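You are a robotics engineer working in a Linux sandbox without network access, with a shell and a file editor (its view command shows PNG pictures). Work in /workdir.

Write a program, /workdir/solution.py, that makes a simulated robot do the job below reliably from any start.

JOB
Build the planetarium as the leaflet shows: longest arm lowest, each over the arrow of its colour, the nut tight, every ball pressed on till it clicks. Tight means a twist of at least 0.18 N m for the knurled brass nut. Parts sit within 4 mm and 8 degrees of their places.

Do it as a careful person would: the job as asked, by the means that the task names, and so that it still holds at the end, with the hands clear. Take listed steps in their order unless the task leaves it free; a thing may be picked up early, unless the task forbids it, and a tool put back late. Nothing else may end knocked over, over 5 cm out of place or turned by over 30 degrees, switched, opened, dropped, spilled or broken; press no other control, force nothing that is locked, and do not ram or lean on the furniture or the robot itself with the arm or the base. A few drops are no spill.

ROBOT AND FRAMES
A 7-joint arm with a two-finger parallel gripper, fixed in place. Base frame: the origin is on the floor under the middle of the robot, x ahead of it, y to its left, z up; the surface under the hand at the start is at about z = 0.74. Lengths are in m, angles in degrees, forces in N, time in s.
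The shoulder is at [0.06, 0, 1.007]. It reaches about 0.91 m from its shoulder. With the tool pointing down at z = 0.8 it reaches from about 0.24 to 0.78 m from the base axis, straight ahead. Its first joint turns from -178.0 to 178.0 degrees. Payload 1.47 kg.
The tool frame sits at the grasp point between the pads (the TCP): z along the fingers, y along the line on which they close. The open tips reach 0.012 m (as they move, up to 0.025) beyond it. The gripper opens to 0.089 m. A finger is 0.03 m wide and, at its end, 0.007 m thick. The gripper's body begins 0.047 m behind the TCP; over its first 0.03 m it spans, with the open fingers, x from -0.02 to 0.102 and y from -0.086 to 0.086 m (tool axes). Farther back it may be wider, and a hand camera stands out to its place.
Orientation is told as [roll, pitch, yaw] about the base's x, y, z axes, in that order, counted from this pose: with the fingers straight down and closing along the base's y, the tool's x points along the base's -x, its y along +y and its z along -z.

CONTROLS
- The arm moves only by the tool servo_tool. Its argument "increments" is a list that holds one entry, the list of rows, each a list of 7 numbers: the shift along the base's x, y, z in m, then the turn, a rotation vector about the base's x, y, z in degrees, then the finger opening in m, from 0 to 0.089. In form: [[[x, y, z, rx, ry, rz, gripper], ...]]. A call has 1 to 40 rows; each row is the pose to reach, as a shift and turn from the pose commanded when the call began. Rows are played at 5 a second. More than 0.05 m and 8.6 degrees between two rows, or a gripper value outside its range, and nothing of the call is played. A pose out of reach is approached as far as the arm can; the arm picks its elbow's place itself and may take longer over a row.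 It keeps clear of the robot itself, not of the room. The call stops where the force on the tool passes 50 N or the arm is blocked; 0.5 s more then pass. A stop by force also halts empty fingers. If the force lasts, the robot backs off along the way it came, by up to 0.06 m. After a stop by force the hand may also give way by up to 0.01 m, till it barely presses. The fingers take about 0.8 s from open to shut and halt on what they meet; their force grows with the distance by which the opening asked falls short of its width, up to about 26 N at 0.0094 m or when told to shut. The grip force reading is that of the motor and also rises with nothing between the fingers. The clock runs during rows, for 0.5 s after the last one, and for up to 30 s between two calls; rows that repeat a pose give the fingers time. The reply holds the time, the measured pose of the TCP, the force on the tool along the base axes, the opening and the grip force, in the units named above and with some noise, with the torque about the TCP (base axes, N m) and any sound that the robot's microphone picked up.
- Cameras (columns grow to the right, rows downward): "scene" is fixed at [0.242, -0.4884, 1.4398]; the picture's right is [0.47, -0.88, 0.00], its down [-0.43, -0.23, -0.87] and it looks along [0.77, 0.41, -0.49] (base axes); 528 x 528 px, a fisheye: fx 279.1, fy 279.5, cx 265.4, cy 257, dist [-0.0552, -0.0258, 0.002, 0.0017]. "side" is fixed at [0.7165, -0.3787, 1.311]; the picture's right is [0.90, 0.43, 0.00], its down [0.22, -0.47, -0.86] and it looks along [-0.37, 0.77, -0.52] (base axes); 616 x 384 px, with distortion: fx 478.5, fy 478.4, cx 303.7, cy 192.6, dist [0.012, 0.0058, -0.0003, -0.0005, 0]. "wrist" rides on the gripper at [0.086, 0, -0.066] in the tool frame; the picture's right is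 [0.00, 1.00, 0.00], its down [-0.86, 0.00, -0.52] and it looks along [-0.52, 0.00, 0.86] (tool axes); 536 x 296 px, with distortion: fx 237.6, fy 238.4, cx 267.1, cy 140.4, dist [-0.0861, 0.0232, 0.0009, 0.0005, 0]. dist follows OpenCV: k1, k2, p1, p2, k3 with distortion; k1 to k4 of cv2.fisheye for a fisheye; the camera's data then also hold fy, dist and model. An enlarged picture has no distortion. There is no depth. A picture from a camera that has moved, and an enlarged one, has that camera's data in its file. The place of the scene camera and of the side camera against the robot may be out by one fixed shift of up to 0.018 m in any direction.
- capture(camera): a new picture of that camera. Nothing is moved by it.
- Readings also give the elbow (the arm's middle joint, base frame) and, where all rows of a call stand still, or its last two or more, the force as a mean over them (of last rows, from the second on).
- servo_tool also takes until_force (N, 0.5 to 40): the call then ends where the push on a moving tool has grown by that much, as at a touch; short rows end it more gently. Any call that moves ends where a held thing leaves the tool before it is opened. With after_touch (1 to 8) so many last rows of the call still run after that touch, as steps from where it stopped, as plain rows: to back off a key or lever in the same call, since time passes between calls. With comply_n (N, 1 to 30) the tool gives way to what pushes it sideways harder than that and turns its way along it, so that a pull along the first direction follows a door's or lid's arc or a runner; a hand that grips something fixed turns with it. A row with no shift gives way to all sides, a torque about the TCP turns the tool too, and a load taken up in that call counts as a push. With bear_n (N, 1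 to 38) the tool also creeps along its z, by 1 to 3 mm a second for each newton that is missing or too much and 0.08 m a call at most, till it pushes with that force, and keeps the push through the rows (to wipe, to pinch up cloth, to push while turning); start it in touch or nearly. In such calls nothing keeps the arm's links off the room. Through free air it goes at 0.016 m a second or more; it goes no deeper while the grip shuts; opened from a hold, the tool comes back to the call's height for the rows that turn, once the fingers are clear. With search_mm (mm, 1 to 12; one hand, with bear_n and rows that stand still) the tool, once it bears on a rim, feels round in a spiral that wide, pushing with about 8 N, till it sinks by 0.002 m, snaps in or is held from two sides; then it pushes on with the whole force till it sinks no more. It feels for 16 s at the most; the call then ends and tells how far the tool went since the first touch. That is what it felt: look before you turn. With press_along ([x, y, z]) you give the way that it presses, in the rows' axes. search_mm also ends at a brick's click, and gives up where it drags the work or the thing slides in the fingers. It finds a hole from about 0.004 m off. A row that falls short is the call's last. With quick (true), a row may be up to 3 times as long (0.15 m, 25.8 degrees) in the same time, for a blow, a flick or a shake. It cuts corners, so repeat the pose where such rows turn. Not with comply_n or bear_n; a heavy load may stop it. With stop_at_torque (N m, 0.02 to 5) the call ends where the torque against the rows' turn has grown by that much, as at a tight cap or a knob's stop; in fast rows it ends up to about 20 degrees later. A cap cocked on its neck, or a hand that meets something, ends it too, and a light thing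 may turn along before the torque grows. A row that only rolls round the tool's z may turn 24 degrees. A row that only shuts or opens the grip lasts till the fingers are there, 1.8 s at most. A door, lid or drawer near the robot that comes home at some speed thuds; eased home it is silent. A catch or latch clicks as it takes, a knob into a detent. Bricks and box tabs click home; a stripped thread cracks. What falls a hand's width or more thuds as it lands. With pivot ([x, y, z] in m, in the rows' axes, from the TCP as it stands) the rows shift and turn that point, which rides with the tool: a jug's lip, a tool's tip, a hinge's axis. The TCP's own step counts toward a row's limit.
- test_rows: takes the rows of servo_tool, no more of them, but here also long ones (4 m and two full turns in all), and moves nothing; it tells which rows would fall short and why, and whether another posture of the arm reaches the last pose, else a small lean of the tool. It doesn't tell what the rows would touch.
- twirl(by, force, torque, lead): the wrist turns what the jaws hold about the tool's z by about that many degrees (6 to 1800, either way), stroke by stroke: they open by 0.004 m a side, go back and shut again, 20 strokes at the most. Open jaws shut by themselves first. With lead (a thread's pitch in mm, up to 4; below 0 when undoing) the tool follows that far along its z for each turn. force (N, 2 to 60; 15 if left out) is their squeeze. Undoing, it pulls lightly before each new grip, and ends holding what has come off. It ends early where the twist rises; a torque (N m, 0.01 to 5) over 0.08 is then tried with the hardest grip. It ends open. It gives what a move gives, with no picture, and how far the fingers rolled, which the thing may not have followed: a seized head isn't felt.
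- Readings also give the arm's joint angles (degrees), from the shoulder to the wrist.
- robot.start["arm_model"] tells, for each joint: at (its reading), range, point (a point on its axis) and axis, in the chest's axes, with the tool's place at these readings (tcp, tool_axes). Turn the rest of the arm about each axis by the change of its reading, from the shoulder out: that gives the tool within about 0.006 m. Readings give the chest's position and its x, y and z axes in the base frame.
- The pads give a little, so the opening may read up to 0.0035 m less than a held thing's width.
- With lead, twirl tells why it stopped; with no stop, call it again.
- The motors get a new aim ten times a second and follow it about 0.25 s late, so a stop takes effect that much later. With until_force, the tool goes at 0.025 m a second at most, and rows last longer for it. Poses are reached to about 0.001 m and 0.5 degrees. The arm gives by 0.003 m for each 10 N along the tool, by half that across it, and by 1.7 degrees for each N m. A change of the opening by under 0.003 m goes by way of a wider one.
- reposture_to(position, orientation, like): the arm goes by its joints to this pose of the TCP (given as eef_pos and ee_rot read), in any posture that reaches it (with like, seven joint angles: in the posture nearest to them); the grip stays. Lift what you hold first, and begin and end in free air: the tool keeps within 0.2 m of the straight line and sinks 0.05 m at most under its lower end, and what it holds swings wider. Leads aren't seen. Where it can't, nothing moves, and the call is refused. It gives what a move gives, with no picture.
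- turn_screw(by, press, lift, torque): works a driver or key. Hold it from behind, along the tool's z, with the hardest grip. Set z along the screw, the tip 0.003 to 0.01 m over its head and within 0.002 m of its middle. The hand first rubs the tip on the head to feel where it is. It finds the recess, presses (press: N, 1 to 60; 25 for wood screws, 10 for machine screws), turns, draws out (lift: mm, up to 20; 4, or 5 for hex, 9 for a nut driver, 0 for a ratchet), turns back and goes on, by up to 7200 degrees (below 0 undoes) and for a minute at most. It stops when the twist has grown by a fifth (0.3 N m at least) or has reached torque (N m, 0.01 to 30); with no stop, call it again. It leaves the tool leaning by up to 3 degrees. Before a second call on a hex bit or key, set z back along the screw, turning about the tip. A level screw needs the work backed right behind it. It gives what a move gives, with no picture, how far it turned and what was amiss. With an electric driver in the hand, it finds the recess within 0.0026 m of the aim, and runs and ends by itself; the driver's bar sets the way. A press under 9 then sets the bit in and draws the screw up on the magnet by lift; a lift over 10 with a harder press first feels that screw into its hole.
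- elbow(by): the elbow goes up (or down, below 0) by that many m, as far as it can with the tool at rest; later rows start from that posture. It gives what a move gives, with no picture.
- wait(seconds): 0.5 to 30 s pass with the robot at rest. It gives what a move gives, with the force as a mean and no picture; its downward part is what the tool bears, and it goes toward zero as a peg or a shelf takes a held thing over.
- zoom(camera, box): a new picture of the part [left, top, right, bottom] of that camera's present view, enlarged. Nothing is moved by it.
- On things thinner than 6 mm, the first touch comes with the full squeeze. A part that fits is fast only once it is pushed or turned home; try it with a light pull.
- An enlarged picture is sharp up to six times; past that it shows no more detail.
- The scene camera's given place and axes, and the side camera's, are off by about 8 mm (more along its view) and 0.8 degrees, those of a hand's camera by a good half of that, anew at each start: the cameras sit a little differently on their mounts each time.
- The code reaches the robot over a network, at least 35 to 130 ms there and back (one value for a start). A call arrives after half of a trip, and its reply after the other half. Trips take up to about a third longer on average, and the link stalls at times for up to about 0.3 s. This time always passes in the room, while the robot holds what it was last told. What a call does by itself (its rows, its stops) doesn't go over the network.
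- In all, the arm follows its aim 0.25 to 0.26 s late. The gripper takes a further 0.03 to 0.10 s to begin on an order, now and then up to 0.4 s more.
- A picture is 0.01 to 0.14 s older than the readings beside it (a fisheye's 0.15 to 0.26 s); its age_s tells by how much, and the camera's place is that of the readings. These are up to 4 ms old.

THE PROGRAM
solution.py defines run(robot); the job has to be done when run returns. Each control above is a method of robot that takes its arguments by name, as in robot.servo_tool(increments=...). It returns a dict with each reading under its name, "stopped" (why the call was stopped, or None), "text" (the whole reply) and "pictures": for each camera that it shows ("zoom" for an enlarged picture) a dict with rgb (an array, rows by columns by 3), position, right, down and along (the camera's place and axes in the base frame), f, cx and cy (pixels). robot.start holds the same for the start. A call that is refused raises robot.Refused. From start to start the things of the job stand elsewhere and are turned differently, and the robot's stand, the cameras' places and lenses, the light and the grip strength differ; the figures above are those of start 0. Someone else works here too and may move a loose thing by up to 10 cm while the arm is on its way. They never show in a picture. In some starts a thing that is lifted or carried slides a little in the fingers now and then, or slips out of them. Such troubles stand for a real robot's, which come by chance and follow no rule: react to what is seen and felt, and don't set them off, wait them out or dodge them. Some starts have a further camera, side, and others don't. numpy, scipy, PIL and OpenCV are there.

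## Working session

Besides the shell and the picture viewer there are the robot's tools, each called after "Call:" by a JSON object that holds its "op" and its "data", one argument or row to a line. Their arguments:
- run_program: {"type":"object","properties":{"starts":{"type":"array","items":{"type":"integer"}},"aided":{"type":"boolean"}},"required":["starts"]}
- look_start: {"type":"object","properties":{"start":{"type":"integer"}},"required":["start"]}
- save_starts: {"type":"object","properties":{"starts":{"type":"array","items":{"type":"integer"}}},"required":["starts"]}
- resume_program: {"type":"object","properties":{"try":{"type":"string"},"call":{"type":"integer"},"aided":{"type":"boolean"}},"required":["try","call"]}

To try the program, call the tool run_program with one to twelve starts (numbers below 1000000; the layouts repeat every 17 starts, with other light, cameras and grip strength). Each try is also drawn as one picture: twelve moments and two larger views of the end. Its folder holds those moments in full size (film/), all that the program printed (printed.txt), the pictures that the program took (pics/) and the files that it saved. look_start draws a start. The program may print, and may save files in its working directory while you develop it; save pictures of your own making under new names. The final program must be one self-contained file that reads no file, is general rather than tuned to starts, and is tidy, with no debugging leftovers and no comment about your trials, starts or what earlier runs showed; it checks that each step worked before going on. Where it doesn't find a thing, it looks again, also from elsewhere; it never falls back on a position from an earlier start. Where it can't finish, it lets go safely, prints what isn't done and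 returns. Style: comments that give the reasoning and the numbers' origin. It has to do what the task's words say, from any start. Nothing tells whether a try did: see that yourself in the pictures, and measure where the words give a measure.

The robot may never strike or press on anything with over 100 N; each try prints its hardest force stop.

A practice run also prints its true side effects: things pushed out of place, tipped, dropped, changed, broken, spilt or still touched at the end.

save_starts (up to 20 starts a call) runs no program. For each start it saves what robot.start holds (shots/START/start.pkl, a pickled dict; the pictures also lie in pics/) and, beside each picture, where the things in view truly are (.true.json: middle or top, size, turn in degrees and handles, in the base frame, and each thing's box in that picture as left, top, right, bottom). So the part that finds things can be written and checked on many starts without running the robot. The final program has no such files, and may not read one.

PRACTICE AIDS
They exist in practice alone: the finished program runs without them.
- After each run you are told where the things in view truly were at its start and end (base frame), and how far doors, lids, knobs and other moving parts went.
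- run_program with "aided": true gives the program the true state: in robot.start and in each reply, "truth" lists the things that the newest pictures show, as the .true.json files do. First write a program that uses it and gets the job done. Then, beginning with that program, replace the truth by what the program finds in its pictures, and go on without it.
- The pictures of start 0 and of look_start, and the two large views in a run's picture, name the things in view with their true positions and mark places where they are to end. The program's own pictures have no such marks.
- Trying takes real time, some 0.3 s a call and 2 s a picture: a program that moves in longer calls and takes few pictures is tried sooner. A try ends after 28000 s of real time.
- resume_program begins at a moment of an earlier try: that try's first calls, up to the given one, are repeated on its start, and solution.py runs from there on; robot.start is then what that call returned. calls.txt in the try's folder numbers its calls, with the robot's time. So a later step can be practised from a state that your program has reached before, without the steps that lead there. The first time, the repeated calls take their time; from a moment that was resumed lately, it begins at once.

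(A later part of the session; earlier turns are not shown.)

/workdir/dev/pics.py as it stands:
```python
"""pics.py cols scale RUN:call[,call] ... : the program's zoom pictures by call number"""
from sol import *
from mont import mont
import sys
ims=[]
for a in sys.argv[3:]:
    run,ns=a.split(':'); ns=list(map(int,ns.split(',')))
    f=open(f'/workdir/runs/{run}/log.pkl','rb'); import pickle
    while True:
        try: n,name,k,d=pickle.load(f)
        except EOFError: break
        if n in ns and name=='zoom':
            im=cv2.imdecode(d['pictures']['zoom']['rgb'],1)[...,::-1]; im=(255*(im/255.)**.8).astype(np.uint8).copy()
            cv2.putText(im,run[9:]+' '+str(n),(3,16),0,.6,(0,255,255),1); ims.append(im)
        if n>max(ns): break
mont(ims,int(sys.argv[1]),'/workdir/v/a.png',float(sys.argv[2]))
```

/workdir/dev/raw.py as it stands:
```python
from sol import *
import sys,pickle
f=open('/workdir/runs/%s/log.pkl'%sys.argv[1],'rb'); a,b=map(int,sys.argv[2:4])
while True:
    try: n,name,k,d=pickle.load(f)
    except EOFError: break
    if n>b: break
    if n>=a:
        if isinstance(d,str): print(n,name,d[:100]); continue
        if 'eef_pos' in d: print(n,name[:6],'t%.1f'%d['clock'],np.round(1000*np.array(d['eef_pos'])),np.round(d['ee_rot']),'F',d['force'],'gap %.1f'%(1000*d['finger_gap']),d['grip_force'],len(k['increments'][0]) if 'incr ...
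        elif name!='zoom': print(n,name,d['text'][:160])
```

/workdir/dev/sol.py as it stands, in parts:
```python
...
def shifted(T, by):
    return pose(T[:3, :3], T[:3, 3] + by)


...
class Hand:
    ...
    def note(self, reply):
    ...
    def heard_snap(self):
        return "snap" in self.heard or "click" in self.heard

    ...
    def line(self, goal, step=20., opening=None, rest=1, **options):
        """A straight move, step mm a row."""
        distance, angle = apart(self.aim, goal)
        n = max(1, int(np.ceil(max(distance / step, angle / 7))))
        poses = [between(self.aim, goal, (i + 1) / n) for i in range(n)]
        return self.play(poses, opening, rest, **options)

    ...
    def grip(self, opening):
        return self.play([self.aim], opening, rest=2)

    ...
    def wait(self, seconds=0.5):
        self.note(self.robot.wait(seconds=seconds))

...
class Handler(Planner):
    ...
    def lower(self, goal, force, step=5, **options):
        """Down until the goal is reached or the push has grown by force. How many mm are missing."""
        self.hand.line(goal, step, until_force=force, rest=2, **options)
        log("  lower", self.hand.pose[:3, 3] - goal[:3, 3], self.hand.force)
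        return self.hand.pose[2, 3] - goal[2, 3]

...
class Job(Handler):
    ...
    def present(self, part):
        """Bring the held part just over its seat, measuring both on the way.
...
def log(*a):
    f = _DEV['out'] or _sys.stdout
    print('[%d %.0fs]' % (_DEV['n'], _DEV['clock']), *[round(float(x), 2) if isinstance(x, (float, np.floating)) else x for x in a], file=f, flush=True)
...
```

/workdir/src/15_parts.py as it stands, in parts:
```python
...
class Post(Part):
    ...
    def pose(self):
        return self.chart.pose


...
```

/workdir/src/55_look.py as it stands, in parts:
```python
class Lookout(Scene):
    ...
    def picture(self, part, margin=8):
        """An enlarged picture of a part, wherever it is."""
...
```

```bash
cd /workdir/dev; cat > t12.py <<'EOF'
import glob,re,os,collections
S=collections.defaultdict(list)
for run in sorted(glob.glob('/workdir/runs/02[3-9]_start*')):
    if not os.path.exists(run+'/out.txt'): continue
    L=open(run+'/out.txt').read().split('\n'); name=None
    for i,l in enumerate(L):
        m=re.match(r'\[\d+ \d+s\] grip (.*?) [\d.]+ \[',l)
        if m: name=m[1]
        if 'over seat' in l and name and ('planet' in name or name in('moon','sun')):
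            seq=[]; snap=False
            for k in L[i+1:i+14]:
                if 'snap' in k: snap=True
                if 'lower' in k or 'rubbed' in k: seq.append(k.split('s]')[1].strip()+(' SNAP' if snap else '')); 
                if 'check' in k or 'TROUBLE' in k: break
            S[name].append((os.path.basename(run),l.split()[0],seq))
for name,Q in S.items():
    first=[q for q in Q if q[2] and 'SNAP' in q[2][0]]
    print(name,len(Q),'first-push snaps',len(first))
    for q in Q:
        if q not in first: print('    ',q[0][:3]+q[0][9:],q[1],' | '.join(q[2])[:230])
EOF
python3 t12.py; cat ../src/20_robot.py
```

```text
sun 42 first-push snaps 40
     024119 [346 lower [ 0.4   0.24 10.41] [-0.4 -0.6  1.5] | rubbed [-0.47 -0.27 -3.89] [-0.7 -3.6  2.3] SNAP
     026136 [364 lower [ 0.17  0.02 10.33] [-0.8 -0.5 -0.2] | rubbed [ 0.37 -0.32 -3.59] [ 0.7 -1.7  2.7] SNAP
red planet 43 first-push snaps 42
     023100 [613 lower [0.72 0.3  5.84] [-0.2  0.6  1.2] | lower [0.  0.4 4.8] [0.55 1.15 4.26]
green planet 44 first-push snaps 41
     023104 [490 lower [ 0.68 -0.83 15.73] [ 0.5 -0.5  1.9] | rubbed [-1.    1.02 -0.13] [-0.2 -0.3  2.3] | rubbed [-1.93  1.22 -0.9 ] [-1.9  0.9  2.3] | rubbed [ 0.92 -1.36 -0.69] [-1.3  1.5  3.1] | rubbed [-0.14  0.97 -1.83] [-4.7  2.1  5. ]
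     023104 [505 lower [0.44 0.15 8.41] [-0.5  0.8  1.6] | lower [-0.3  0.4  8.6] [1.76 0.53 6.5 ]
     023104 [521 lower [ 0.45 -0.09  8.01] [-0.2  0.8  1.4] | lower [-0.7 -0.1  8.8] [1.92 0.75 6.63] SNAP
white planet 41 first-push snaps 40
     024118 [464 lower [0.76 0.67 6.52] [2.  1.  0.1] | lower [-0.9 -0.7  8. ] [5.78 1.6  4.77] SNAP
brown planet 41 first-push snaps 40
     023109 [463 lower [ 0.98 -0.13 12.72] [0.5 0.  1.2] | rubbed [-0.35 -1.47 -4.75] [ 0.  -3.1  0.9] | lower [-0.5 -0.1  5.8] [ 3.37 -0.45  3.6 ] SNAP
moon 48 first-push snaps 40
     023111 [770 lower [-0.18 -0.23  9.21] [-2.1 -0.2  0.7] | rubbed [ 0.28  0.33 -0.49] [-2.2 -1.7  4. ] | rubbed [-0.48  0.48 -0.3 ] [ 1.5 -2.   1.9] | rubbed [-0.85 -0.21 -0.91] [0.1 0.1 3.4] | rubbed [ 0.51 -0.79 -0.8 ] [-4.5 -0.5  3.9] | lowe
     023111 [785 lower [0.07 0.11 7.69] [-1.7 -0.4  1. ] | lower [-0.3 -0.2  8.7] [ 0.69 -0.59  6.75] SNAP
     026130 [557 lower [ 0.19 -1.33  6.96] [-1.   0.8  1.6] | lower [-0.1  0.6  8.5] [ 2.37 -1.53  5.67]
     026130 [573 lower [ 0.52 -0.78  7.34] [-0.7 -0.8  1.5] | lower [-0.3  0.2  8.5] [ 1.95 -0.88  5.72]
     026130 [584 lower [ 0.16 -0.46  6.5 ] [ 0.33 -0.18  7.27] | lower [ 0.76 -0.06 13.1 ] [ 2.89 -1.46 10.75]
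     026130 [627 lower [-0.32 -0.68  7.39] [-0.1 -0.6  2. ] | lower [0.6 0.5 7.5] [ 1.19 -1.11  5.07]
     026130 [639 lower [ 0.58 -0.46  7.07] [ 0.7 -0.2  1.8] | lower [-0.3  0.4  8.6] [ 2.3  -1.03  6.01]
     026130 [650 lower [ 0.46 -0.46  7.3 ] [ 0.1 -0.8  2.2] | lower [-0.6 -0.1  8.2] [ 2.16 -1.96  6.03]
blue planet 43 first-push snaps 40
     023101 [668 lower [-1.05 -0.95 14.69] [-0.3  0.3  1.4] | rubbed [ 0.51  0.27 -0.09] [-0.6 -0.3  2.8] | rubbed [-0.94  2.04 -0.61] [2.1 2.2 1. ] | rubbed [-1.45 -3.51 -2.2 ] [-0.3 -0.8 -0.2] | rubbed [ 1.83 -1.35 -6.19] [-2.7 -4.   3. ] | lowe
     023101 [694 lower [ 0.31 -0.8   9.14] [ 0.5 -0.6  1.6] | rubbed [-0.09  0.35  0.18] [-0.7 -3.2  1.2] | rubbed [-0.46  0.86 -0.02] [ 0.8 -3.   2.5] | rubbed [-0.61 -0.   -0.36] [0.5 1.3 3. ] | rubbed [ 0.36 -0.68 -0.29] [-3.8  2.3  4. ] | lowe
     023104 [949 lower [-0.03 -0.57  8.57] [0.1 0.5 1.2] | rubbed [ 0.18  0.28 -0.21] [-0.8 -1.3  2.3] | rubbed [-0.54  0.45 -0.07] [ 2.6 -1.8  1.6] | rubbed [-0.63  0.15 -0.1 ] [-0.6  1.   4.1] | rubbed [ 0.17 -0.33 -0.43] [-7.1  1.3  4.1] | lowe
teal planet 41 first-push snaps 40
     026141 [671 lower [ 2.    2.07 13.22] [-0.4  0.   0.5] | rubbed [-0.72 -1.35 -1.32] [-1.6 -2.6  3.7] | rubbed [-0.64  0.38 -0.69] [ 0.1 -1.6  1.1] | rubbed [-0.77 -0.55 -1.79] [-1.4  0.2  1.7] | rubbed [ 0.58 -0.19 -4.42] [-4.6 -2.   1.8] | l
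yellow planet 44 first-push snaps 39
     024119 [604 lower [ 0.61  0.82 11.03] [-0.3  0.  -0.8] | rubbed [-1.32 -0.92 -4.68] [-2.7 -3.7  3.5] | lower [1.  0.4 8.2] [-0.81 -1.88  6.99]
     025122 [638 lower [ 1.15  1.12 10.6 ] [-0.4  0.   0. ] | rubbed [-1.21 -0.43 -4.29] [-0.3 -2.   2.6] | lower [-0.4  0.7  7.7] [ 1.06 -1.57  7.7 ]
     025122 [655 lower [0.12 0.42 6.58] [-0.5  0.   0.9] | lower [-0.8 -0.1  8.6] [0.96 1.05 5.89] SNAP
     025127 [686 lower [-0.34 -0.22 10.59] [-0.3 -1.  -0.6] | rubbed [-0.32 -0.52 -4.28] [-1.2 -5.5  5.2] SNAP
     026139 [627 lower [ 0.55  0.24 12.33] [-0.2 -0.6  0.5] | rubbed [-0.47 -0.1  -0.12] [-0.1 -0.6  2.8] | rubbed [-1.55  1.21 -0.13] [1.4 0.5 3. ] | rubbed [-1.81 -0.99 -1.45] [-3.3  1.6  3.6] | rubbed [ 1.91 -0.67 -2.01] [-4.2  1.7  3.5]
orange planet 41 first-push snaps 37
     023102 [803 lower [ 0.49  0.01 10.38] [-1.2 -0.8 -0.8] | rubbed [0.2  0.43 0.22] [-1.6 -3.6  2.7] | rubbed [-0.34  0.16  0.1 ] [ 1.  -2.   2.3] | rubbed [-1.27 -0.14 -0.41] [1.5 0.2 1.7] | rubbed [ 0.12 -0.05 -4.41] [-4.1 -4.4  6.1] SNAP
     023107 [854 lower [ 0.09 -0.11  9.81] [-1.5 -1.  -0.3] | rubbed [-0.21 -0.3  -3.7 ] [-1.2 -4.3  2. ] SNAP
     023111 [908 lower [-0.31 -0.21 10.25] [0.  0.1 0.2] | rubbed [-0.42 -0.22 -4.19] [-2.6 -3.4  2.5] SNAP
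     024117 [775 lower [ 0.94  0.83 12.91] [-0.3  1.1  0.7] | rubbed [ 0.3  -0.05  0.  ] [ 0.7 -0.5  2.9] | rubbed [-1.52  0.58 -0.69] [-0.3 -0.8  1.4] | rubbed [-1.07 -1.13 -1.77] [-1.8  0.5  1.3] | rubbed [ 0.48 -0.68 -4.36] [-6.9  0.1  2.4] | l
# ------------------------------------------------------------------ the robot

OPEN = 89.
# The hand camera's nominal place in the tool frame (columns: right, down, along).
MOUNT = pose(rot(-31.09 * Y) @ rot(90 * Z), (86.4, 0, -66.3))


def finger_reach(gap):
    """How far the tips lie beyond the TCP: each finger swings on 55 mm links,
    which gives the stated 12 mm when open and 25 mm at most."""
    return np.sqrt(55 ** 2 - (gap / 2 - 9) ** 2) - 30


def hand_boxes(gap):
    """The hand as boxes (x0, x1, y0, y1, z0, z1) in the tool frame, from the stated
    sizes and from pictures of it. The first four are the fingers."""
    g, tip = gap / 2, finger_reach(gap)
    elbow = 54 + 0.36 * gap
    side = [(-16, 16, g, g + 7, tip - 42, tip), (-10, 10, g + 7, g + 14, tip - 42, tip - 11),
            (-17, 17, min(g, 14), g + 22, -60, tip - 40), (-17, 17, g + 22, g + 36, -70, tip - 52),
            (-10, 10, 40, elbow, -100, tip - 58)]
    boxes = [b for x0, x1, y0, y1, z0, z1 in side
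             for b in ((x0, x1, y0, y1, z0, z1), (x0, x1, -y1, -y0, z0, z1))]
    return np.array(boxes + [
        (-22, 31, -53, 53, -77, -47), (-38, 38, -53, 53, -150, -77),     # body
        (-57, -25, -19, 19, -118, -76),                                  # box on its back
        (68, 104, -16, 16, -86, -48),                                    # camera
        (55, 75, -7, 7, -106, -78), (35, 55, -7, 7, -125, -95),          # its stick
        (-48, 48, -55, 55, -290, -150)], float)                          # wrist


class Chain:
    """The arm's kinematics, from robot.start, for many postures at once."""

    def __init__(self, start):
        model = start["arm_model"]
        chest = pose(np.array(start["chest axes"]).T, 1000 * np.array(start["chest position"]))
        self.points = apply(chest, 1000 * np.array(model["point"]))
        self.axes = unit(np.array(model["axis"]) @ chest[:3, :3].T)
        self.at = np.array(model["at"], float)
        self.tool = chest @ pose(rot(rotvec(np.array(model["tool_axes"]).T)),
                                 1000 * np.array(model["tcp"]))
        self.shoulder = self.points[0]
        # Plans keep 10 degrees off every stop. They also keep the elbow bent and the
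        # wrist short of straight, where the joints would have to race.
        self.low, self.high = np.array(model["range"], float).T + [[10], [-10]]
        self.low[3], self.low[5] = 28, 8

    def forward(self, joints):
        """Tool poses, and each joint's point and axis."""
        n = len(joints)
        R, p = np.tile(np.eye(3), (n, 1, 1)), np.zeros((n, 3))
        points, axes = np.empty((n, 7, 3)), np.empty((n, 7, 3))
        turns = rot(((joints - self.at)[..., None] * self.axes).reshape(-1, 3)).reshape(n, 7, 3, 3)
        for j, (point, axis) in enumerate(zip(self.points, self.axes)):
            points[:, j], axes[:, j] = R @ point + p, R @ axis
            R = R @ turns[:, j]
            p = points[:, j] - R @ point
        T = np.tile(np.eye(4), (n, 1, 1))
        T[:, :3, :3], T[:, :3, 3] = R, p
        return T @ self.tool, points, axes

    def solve(self, goals, near=None):
        """Joint angles for each tool pose, with the elbow as upright as may be,
        and whether the pose is reached."""
        goals = np.asarray(goals).reshape(-1, 4, 4)
        if near is None:
            q = np.tile([0., 10, 0, 100, 0, 70, 0], (len(goals), 1))
            q[:, 0] = bearing(goals[:, :3, 3] - 250 * goals[:, :3, 2] - self.shoulder)
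            upright = np.array([swing(T[:3, 2], -Z) @ T[:3, 0] for T in goals])
            q[:, 6] = wrap(q[:, 0] - bearing(upright))
        else:
            q = np.broadcast_to(near, (len(goals), 7))
        q = np.clip(q, self.low, self.high)
        for step in range(24):
            T, points, axes = self.forward(q)
            # 4 mm count as much as one degree.
            miss = np.hstack([(goals[:, :3, 3] - T[:, :3, 3]) / 4,
                              rotvec(goals[:, :3, :3] @ T[:, :3, :3].transpose(0, 2, 1))])
            J = np.concatenate([np.cross(axes, T[:, None, :3, 3] - points) * np.pi / 720, axes], 2)
            slope = (J @ miss[..., None])[..., 0]
            pull = 3e-3 if step < 17 else 0
            slope[:, 2] -= pull * q[:, 2]
            held = ((q <= self.low) & (slope < 0)) | ((q >= self.high) & (slope > 0))
            damping = 2e-3 + 1e4 * held + pull * (np.arange(7) == 2)
            H = J @ J.transpose(0, 2, 1) + damping[:, :, None] * np.eye(7)
            change = np.linalg.solve(H, slope[..., None])[..., 0]
            change /= np.maximum(1, np.abs(change).max(1, keepdims=True) / 20)
            q = np.clip(q + change, self.low, self.high)
        return q, norm(miss) < 0.15

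    @staticmethod
    def strain(joints):
        """0 for an easy posture; grows with a swung elbow, a stretched arm or a flat wrist."""
        q = np.atleast_2d(joints)
        return (np.abs(q[:, 2]) / 40 + np.maximum(0, 45 - q[:, 3]) / 20
                + np.maximum(0, 25 - q[:, 5]) / 15 + np.maximum(0, np.abs(q[:, 6]) - 140) / 40
                + np.maximum(0, q[:, 3] - 160) / 15)


class Hand:
    """The robot's controls, in absolute poses."""

    def __init__(self, robot):
        self.robot = robot
        self.chain = Chain(robot.start)
        self.heard = ""
        self.note(robot.start)
        self.aim = self.pose.copy()     # what the robot takes to be the commanded pose
        self.opening = OPEN

    def note(self, reply):
        turn = Rotation.from_euler("xyz", reply["ee_rot"], degrees=True).as_matrix()
        self.pose = pose(turn @ pointing_down(0), 1000 * np.array(reply["eef_pos"]))
        self.joints = np.array(reply["joint angles"], float)
        self.gap = 1000 * reply["finger_gap"]
        self.force = np.array(reply.get("mean force", reply["force"]), float)
        self.stopped = reply["stopped"] or ""
        self.text = reply["text"]
        self.heard += self.text.partition("heard:")[2].partition("\n")[0]

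    def heard_snap(self):
        return "snap" in self.heard or "click" in self.heard

    def rows(self, poses):
        rows, last = [], np.zeros(3)
        for T in poses:
            turn = rotvec(T[:3, :3] @ self.aim[:3, :3].T)
            # A path that is only tested may go on past half a turn.
            last = turn if norm(turn - last) < 180 else turn - 360 * unit(turn)
            rows.append([*((T - self.aim)[:3, 3] / 1000).tolist(), *last.tolist(), float(self.opening / 1000)])
        return [rows]

    def play(self, poses, opening=None, rest=1, **options):
        """Go through the poses, five a second. False if the robot stopped short."""
        if opening is not None:
            self.opening = float(np.clip(opening, 0, OPEN))
        poses = list(poses) + [poses[-1]] * rest
        while poses:
            # A row is a turn from the call's start, so a call stays well under half a turn.
            far = [i for i, T in enumerate(poses) if apart(self.aim, T)[1] > 165]
            count = min([40] + far)
            now, poses = poses[:count], poses[count:]
            self.note(self.robot.servo_tool(increments=self.rows(now), **options))
            short = self.stopped or "out of reach" in self.text
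            if short or "bear_n" in options:
                self.aim = self.pose.copy()
                return not short
            self.aim = now[-1].copy()
        return True

    def line(self, goal, step=20., opening=None, rest=1, **options):
        """A straight move, step mm a row."""
        distance, angle = apart(self.aim, goal)
        n = max(1, int(np.ceil(max(distance / step, angle / 7))))
        poses = [between(self.aim, goal, (i + 1) / n) for i in range(n)]
        return self.play(poses, opening, rest, **options)

    def reposture(self, goal, joints):
        """Go by the joints. A wide swing is made in parts, as the robot allows 0.2 m off the chord."""
        count = int(np.abs(joints - self.joints)[0] / 70) + 1
        postures = np.linspace(self.joints, joints, count + 1)[1:]
        for T, like in zip([*self.chain.forward(postures)[0][:-1], goal], postures):
            angles = Rotation.from_matrix(T[:3, :3] @ pointing_down(0)).as_euler("xyz", degrees=True)
            try:
                self.note(self.robot.reposture_to(position=(T[:3, 3] / 1000).tolist(),
                                                  orientation=angles.tolist(), like=like.tolist()))
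            except self.robot.Refused:
                return False
            log("  reposture", self.joints, np.abs(like - self.joints).max())
            self.aim = self.pose.copy() if self.stopped else T.copy()
            if self.stopped:
                return False
        return True

    def grip(self, opening):
        return self.play([self.aim], opening, rest=2)

    def twirl(self, **how):
        self.note(self.robot.twirl(**how))
        self.aim, self.opening = self.pose.copy(), self.gap

    def settle(self, goal, within, tries=6):
        """The joints stick and slip by some 0.5 mm at the tool, so close in on the
        goal by its reading; within is the sideways error that will do."""
        for _ in range(tries):
            miss = goal[:3, 3] - self.pose[:3, 3]
            distance, angle = apart(self.pose, goal)
            if norm(miss[:2]) < within and distance < within + 0.8 and angle < 0.5:
                return True
            self.trim(0.7)
            self.line(goal, 5)
        return False

    def trim(self, share):
        """At rest in free air, a steady gap between aim and reading is an error of the aim."""
        self.aim = between(self.aim, self.pose, share)

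    def wait(self, seconds=0.5):
        self.note(self.robot.wait(seconds=seconds))

    def reaches(self, poses):
        """The robot's own verdict on a path."""
        picks = np.unique(np.linspace(0, len(poses) - 1, min(len(poses), 12)).round().astype(int))
        try:
            reply = self.robot.test_rows(increments=self.rows([poses[i] for i in picks]))
        except self.robot.Refused:
            return True
        return "would fall short" not in reply["text"]
```

```bash
cd /workdir/dev; python3 pics.py 3 1.1 026_start130:550,552,564,589,618,634,647,655,681,683,695; sed -n 556,560p ../runs/026_start130/calls.txt | cut -c1-200; python3 raw.py 026_start130 556 560 | cut -c1-600
```

```text
556 1058.1 s servo_tool
557 1059.1 s servo_tool
558 1062.8 s servo_tool
559 1065.6 s servo_tool
560 1067.3 s servo_tool
556 servo_ t1058.1 [ 531. -169.  914.] [  0. -10.  15.] F [-1.3, 0.2, -0.1] gap 12.1 27.5 2  
557 servo_ t1059.1 [ 530. -170.  915.] [  0. -10.  15.] F [-1.8, 0.7, 0.1] gap 12.1 28.3 2  
558 servo_ t1062.8 [ 531. -171.  905.] [  0. -10.  15.] F [-1.0, 0.8, 1.6] gap 12.1 28.2 19 stopped in row 16: the force on the tool changed b 
559 servo_ t1065.6 [ 531. -171.  904.] [ -0. -10.  15.] F [3.2, -1.8, 4.0] gap 12.1 27.8 11  
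560 servo_ t1067.3 [ 527. -170.  921.] [  0. -10.  15.] F [-0.3, 0.0, -0.4] gap 12.1 27.2 6  
```

View /workdir/v/a.png

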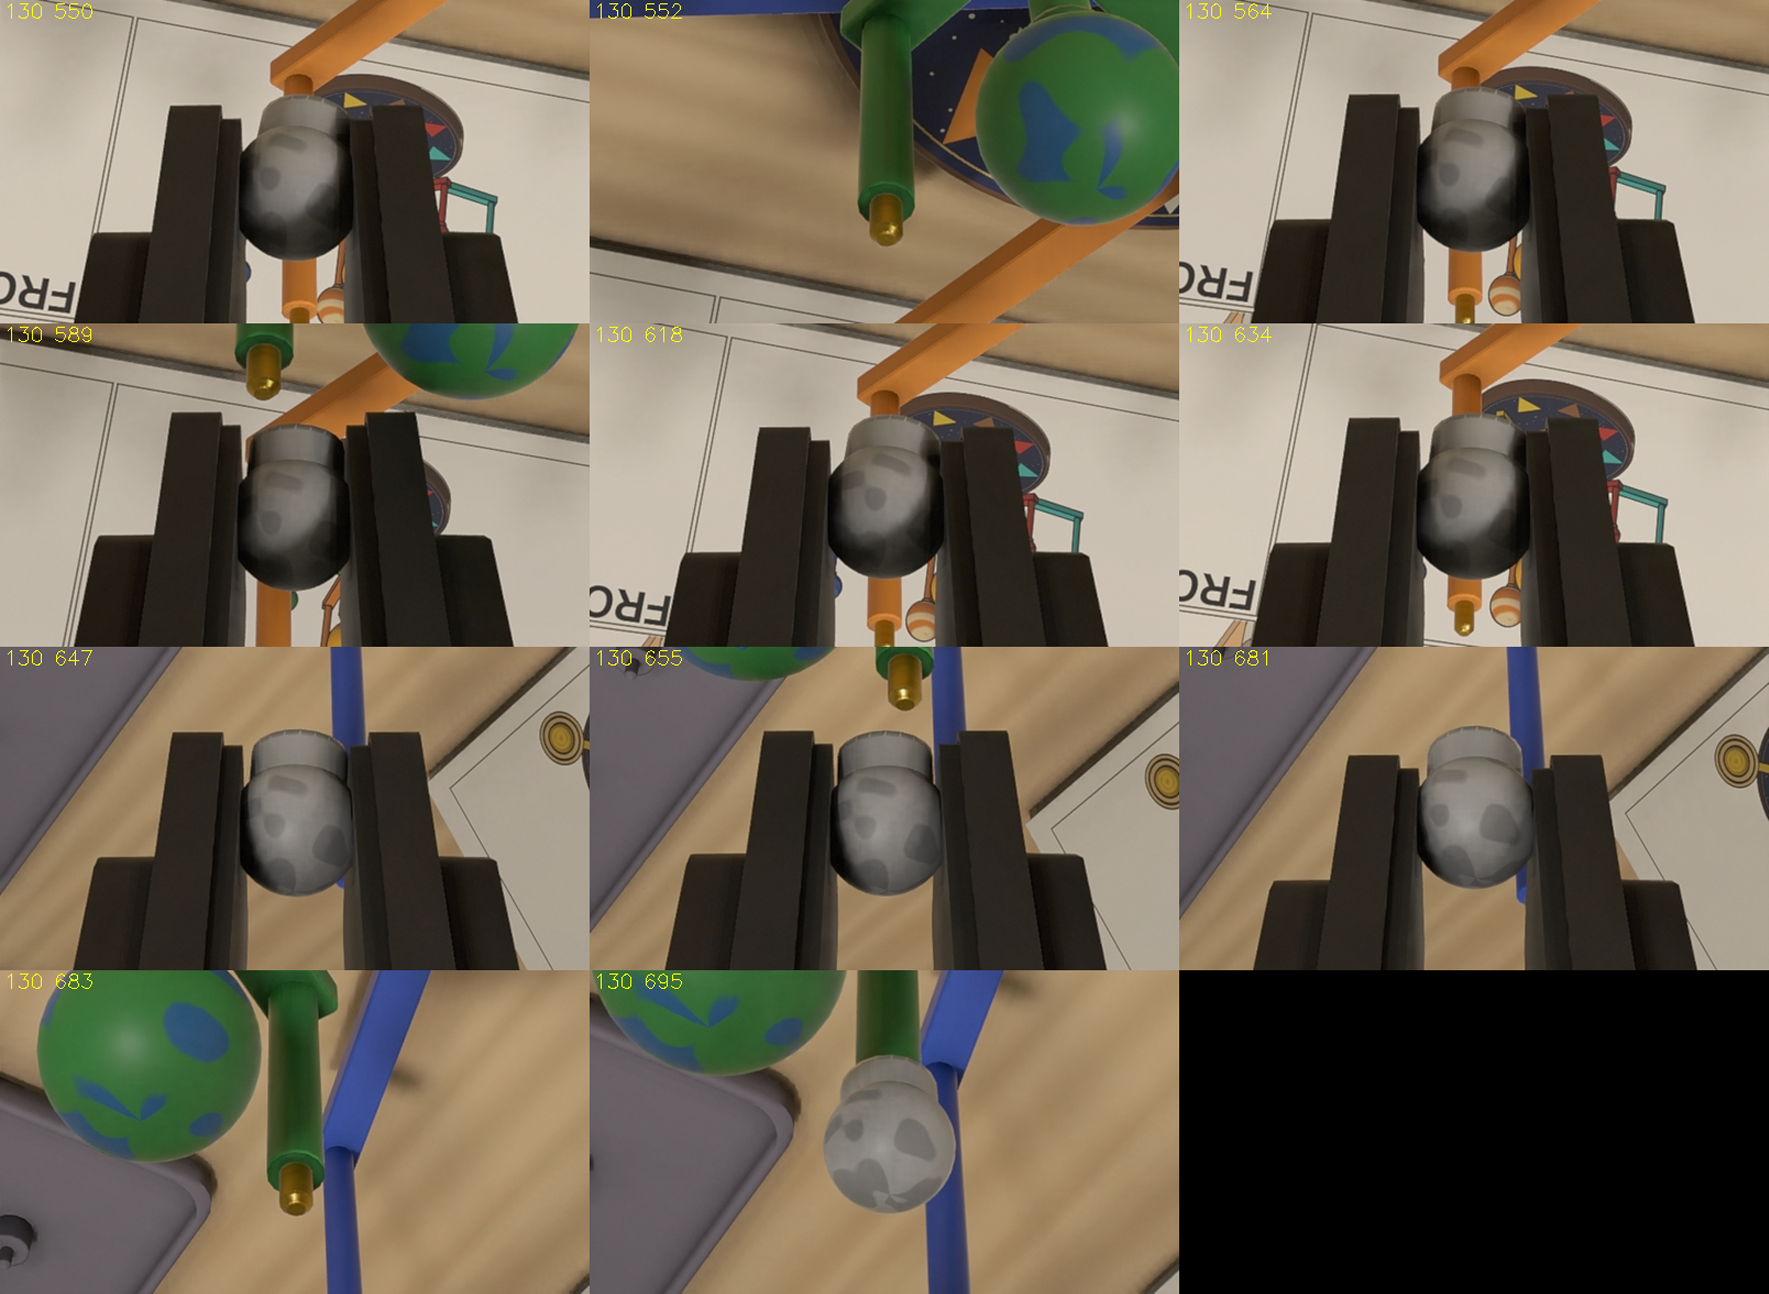

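```bash
cd /workdir; cat build.py; cat dev/tail.py; ls runs/026_start130/state*moon*; grep -n "def resume" -A12 dev/harness.py
```

```text
#!/usr/bin/env python3
"""build.py [final] [resume=state.pkl] [tail=file.py]"""
import glob,sys,ast,re
opt=dict((a.split('=')+[1])[:2] for a in sys.argv[1:])
src=''.join(open(f).read() for f in sorted(glob.glob('/workdir/src/*.py')))
if 'final' in opt:
    lines=src.split('\n'); drop=set()
    for n in ast.walk(ast.parse(src)):
        if isinstance(n,ast.Expr) and isinstance(n.value,ast.Call) and getattr(n.value.func,'id','') in('log','checkpoint','keep'):
            drop|=set(range(n.lineno-1,n.end_lineno))
    src='\n'.join(l for i,l in enumerate(lines) if i not in drop)
    src=re.sub(r'\n{4,}','\n\n\n',src).rstrip()+'\n'
else:
    r=sorted(glob.glob('/workdir/runs/'+opt['resume']))[0] if 'resume' in opt else None
    src+='\nRESUME=%r\n'%r+'def resume(job): job.finish()\n'
    if 'tail' in opt: src+=open(opt['tail']).read()
    src+=open('/workdir/dev/harness.py').read()
    open('/workdir/dev/sol.py','w').write(src)
    if r: print(r)
compile(src,'solution.py','exec')
if 'offline' not in opt: open('/workdir/solution.py','w').write(src)
def resume(job):
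    self=job; h=job.hand; arm=job.arms['blue']
    h.note(h.robot.wait(seconds=0.5))
    tool,opening=self.present(arm); rise=self.rise(arm)+4
    def rd(tag): log(tag,h.pose[:3,3]-tool[:3,3],'rot',rotvec(h.pose[:3,:3]@tool[:3,:3].T),'F',h.force,h.text.split('ft_torque:')[1].split('\n')[0],h.stopped[:18])
    h.line(shifted(tool,14*Z),5,until_force=8,comply_n=1.5,rest=2); rd('at14')
    for z in (10,7,5,3,1,0,-1,-2,-3,-4):
        h.line(shifted(h.aim,(tool[2,3]+z-h.aim[2,3])*Z),2,rest=3); rd('z%d'%z)
        if h.force[2]>12: break
    for c in ('scene','side'):
        try: h.robot.capture(camera=c)
        except Exception: pass
    self.withdraw(arm,tool); rd('up')
    for k,off in enumerate([(0.7,0),(0,1.1),(-1.6,0),(0.8,-0.8),(0,-2.4),(1.1,0),(-0.8,0.8),(0,0,3),(0.8,0,-3)]):
        self.measure_chart(); tool=self.seat(arm)@inverse(arm.grip)
        seat=self.seat(arm); T=shifted(pose(rot((off+(0,))[2]*Z)@seat[:3,:3],seat[:3,3]),(*off[:2],0))@inverse(arm.grip)
        h.line(shifted(T,rise*Z),5,rest=2); h.settle(shifted(T,rise*Z),.3); rd('over %s'%(off,))
        h.line(shifted(h.aim,-34*Z),4,until_force=5,comply_n=1.5,rest=2); rd('  down')
        if h.pose[2,3]-tool[2,3]>rise-26:
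            P=h.aim@arm.grip; t=np.arange(1,37)
            rows=[pose(rot(2.5*np.sin(i*1.9)*min(1,i/12)*Z)@P[:3,:3],P[:3,3]+1.5*(i/36)**.6*heading(i*50.))@inverse(arm.grip) for i in t]
            h.play(rows,rest=0,bear_n=3,press_along=[0,0,-1]); rd('  rubbed')
        self.withdraw(arm,tool); rd('  up')
runs/026_start130/state_0546_held_moon.pkl
runs/026_start130/state_0561_trouble_moon.pkl
runs/026_start130/state_0577_trouble_moon.pkl
runs/026_start130/state_0588_trouble_moon.pkl
runs/026_start130/state_0614_held_moon.pkl
runs/026_start130/state_0631_trouble_moon.pkl
runs/026_start130/state_0643_trouble_moon.pkl
runs/026_start130/state_0654_trouble_moon.pkl
runs/026_start130/state_0677_held_moon.pkl
runs/026_start130/state_0695_moon.pkl
```

```bash
cd /workdir; cat > dev/tail.py <<'EOF'
def resume(job):
    self=job; h=job.hand; ball=job.balls['moon']
    h.note(h.robot.wait(seconds=0.5))
    tool,opening=self.present(ball)
    def rd(tag): log(tag,h.pose[:3,3]-tool[:3,3],'aim',h.aim[:3,3]-tool[:3,3],'F',h.force,h.gap,h.heard,h.stopped[:18])
    h.heard=''
    self.lower(shifted(tool,-7*Z),8,step=1); rd('first'); self.picture(ball)
    if not h.heard_snap():
        for k in range(6):
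            h.line(shifted(h.aim,-1.5*Z),0.75,rest=3); rd('plain')
            if h.heard_snap() or h.force[2]>11: break
        self.picture(ball)
    if not h.heard_snap():
        h.line(pose(h.aim[:3,:3],h.pose[:3,3]),2); rd('eased')
        h.grip(self.width+5); rd('open'); self.picture(ball)
        h.grip(self.width-12); rd('shut'); self.picture(ball)
        self.lower(shifted(h.aim,-9*Z),10,step=1); rd('second'); self.picture(ball)
    h.grip(opening); self.picture(ball); rd('end')
EOF
python3 build.py resume=026_start130/state_0546* tail=dev/tail.py
```

```text
/workdir/runs/026_start130/state_0546_held_moon.pkl
```

Call:
{"op": "resume_program", "data": {
  "try": "026_start130",
  "call": 545
}}

```text
start 130: the program ran to its end; ended at 1060 s after 18 calls; force stops 0; side effects: none; picture: runs/027_start130/film.png
truly, at the start (base frame, m): star chart base middle [0.534, -0.095, 0.809], turned -120.0 degrees; blue planet arm middle [0.447, 0.168, 0.799], turned -56.0 degrees; teal planet arm middle [0.634, 0.153, 0.787], turned 100.0 degrees; yellow planet arm middle [0.55, 0.137, 0.787], turned 90.0 degrees; flat planet ring middle [0.457, -0.468, 0.758], turned -90.0 degrees; orange planet arm middle [0.278, -0.037, 0.775], turned 100.0 degrees; red planet arm middle [0.247, 0.218, 0.769], turned -96.0 degrees; green planet arm middle [0.592, 0.323, 0.765], turned 123.0 degrees; white planet arm middle [0.419, 0.299, 0.763], turned 10.0 degrees; brown planet arm middle [0.511, 0.418, 0.751], turned 33.0 degrees; blue planet middle [0.535, -0.541, 0.754], turned -177.0 degrees; teal planet middle [0.333, -0.48, 0.76], turned -160.0 degrees; yellow planet middle [0.266, -0.201, 0.757], turned 1.0 degrees; orange planet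 middle [0.315, -0.554, 0.76], turned 175.0 degrees; red planet middle [0.604, -0.404, 0.75], turned -32.0 degrees; green planet middle [0.247, -0.499, 0.752], turned 174.0 degrees
truly, at the end (base frame, m): star chart base middle [0.533, -0.095, 0.809], turned -119.0 degrees; blue planet arm middle [0.552, -0.161, 0.827], turned -74.0 degrees; teal planet arm middle [0.563, -0.042, 0.833], turned 61.0 degrees; yellow planet arm middle [0.482, -0.11, 0.839], turned -164.0 degrees; flat planet ring middle [0.457, -0.468, 0.758], turned -90.0 degrees; orange planet arm middle [0.574, -0.117, 0.845], turned -29.0 degrees; red planet arm middle [0.523, -0.058, 0.851], turned 106.0 degrees; green planet arm middle [0.527, -0.127, 0.859], turned -119.0 degrees; white planet arm middle [0.556, -0.089, 0.863], turned 16.0 degrees; brown planet arm middle [0.519, -0.087, 0.869], turned 151.0 degrees; blue planet middle [0.535, -0.541, 0.754], turned -177.0 degrees; teal planet middle [0.333, -0.48, 0.76], turned -160.0 degrees; yellow planet middle [0.266, -0.201, 0.757], turned 1.0 degrees; orange planet middle [0.315, -0.554, 0.76], turned 175.0 degrees; red planet middle [0.51, -0.013, 0.884], turned -122.0 degrees; green planet middle [0.498, -0.157, 0.888], turned 174.0 degrees
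```

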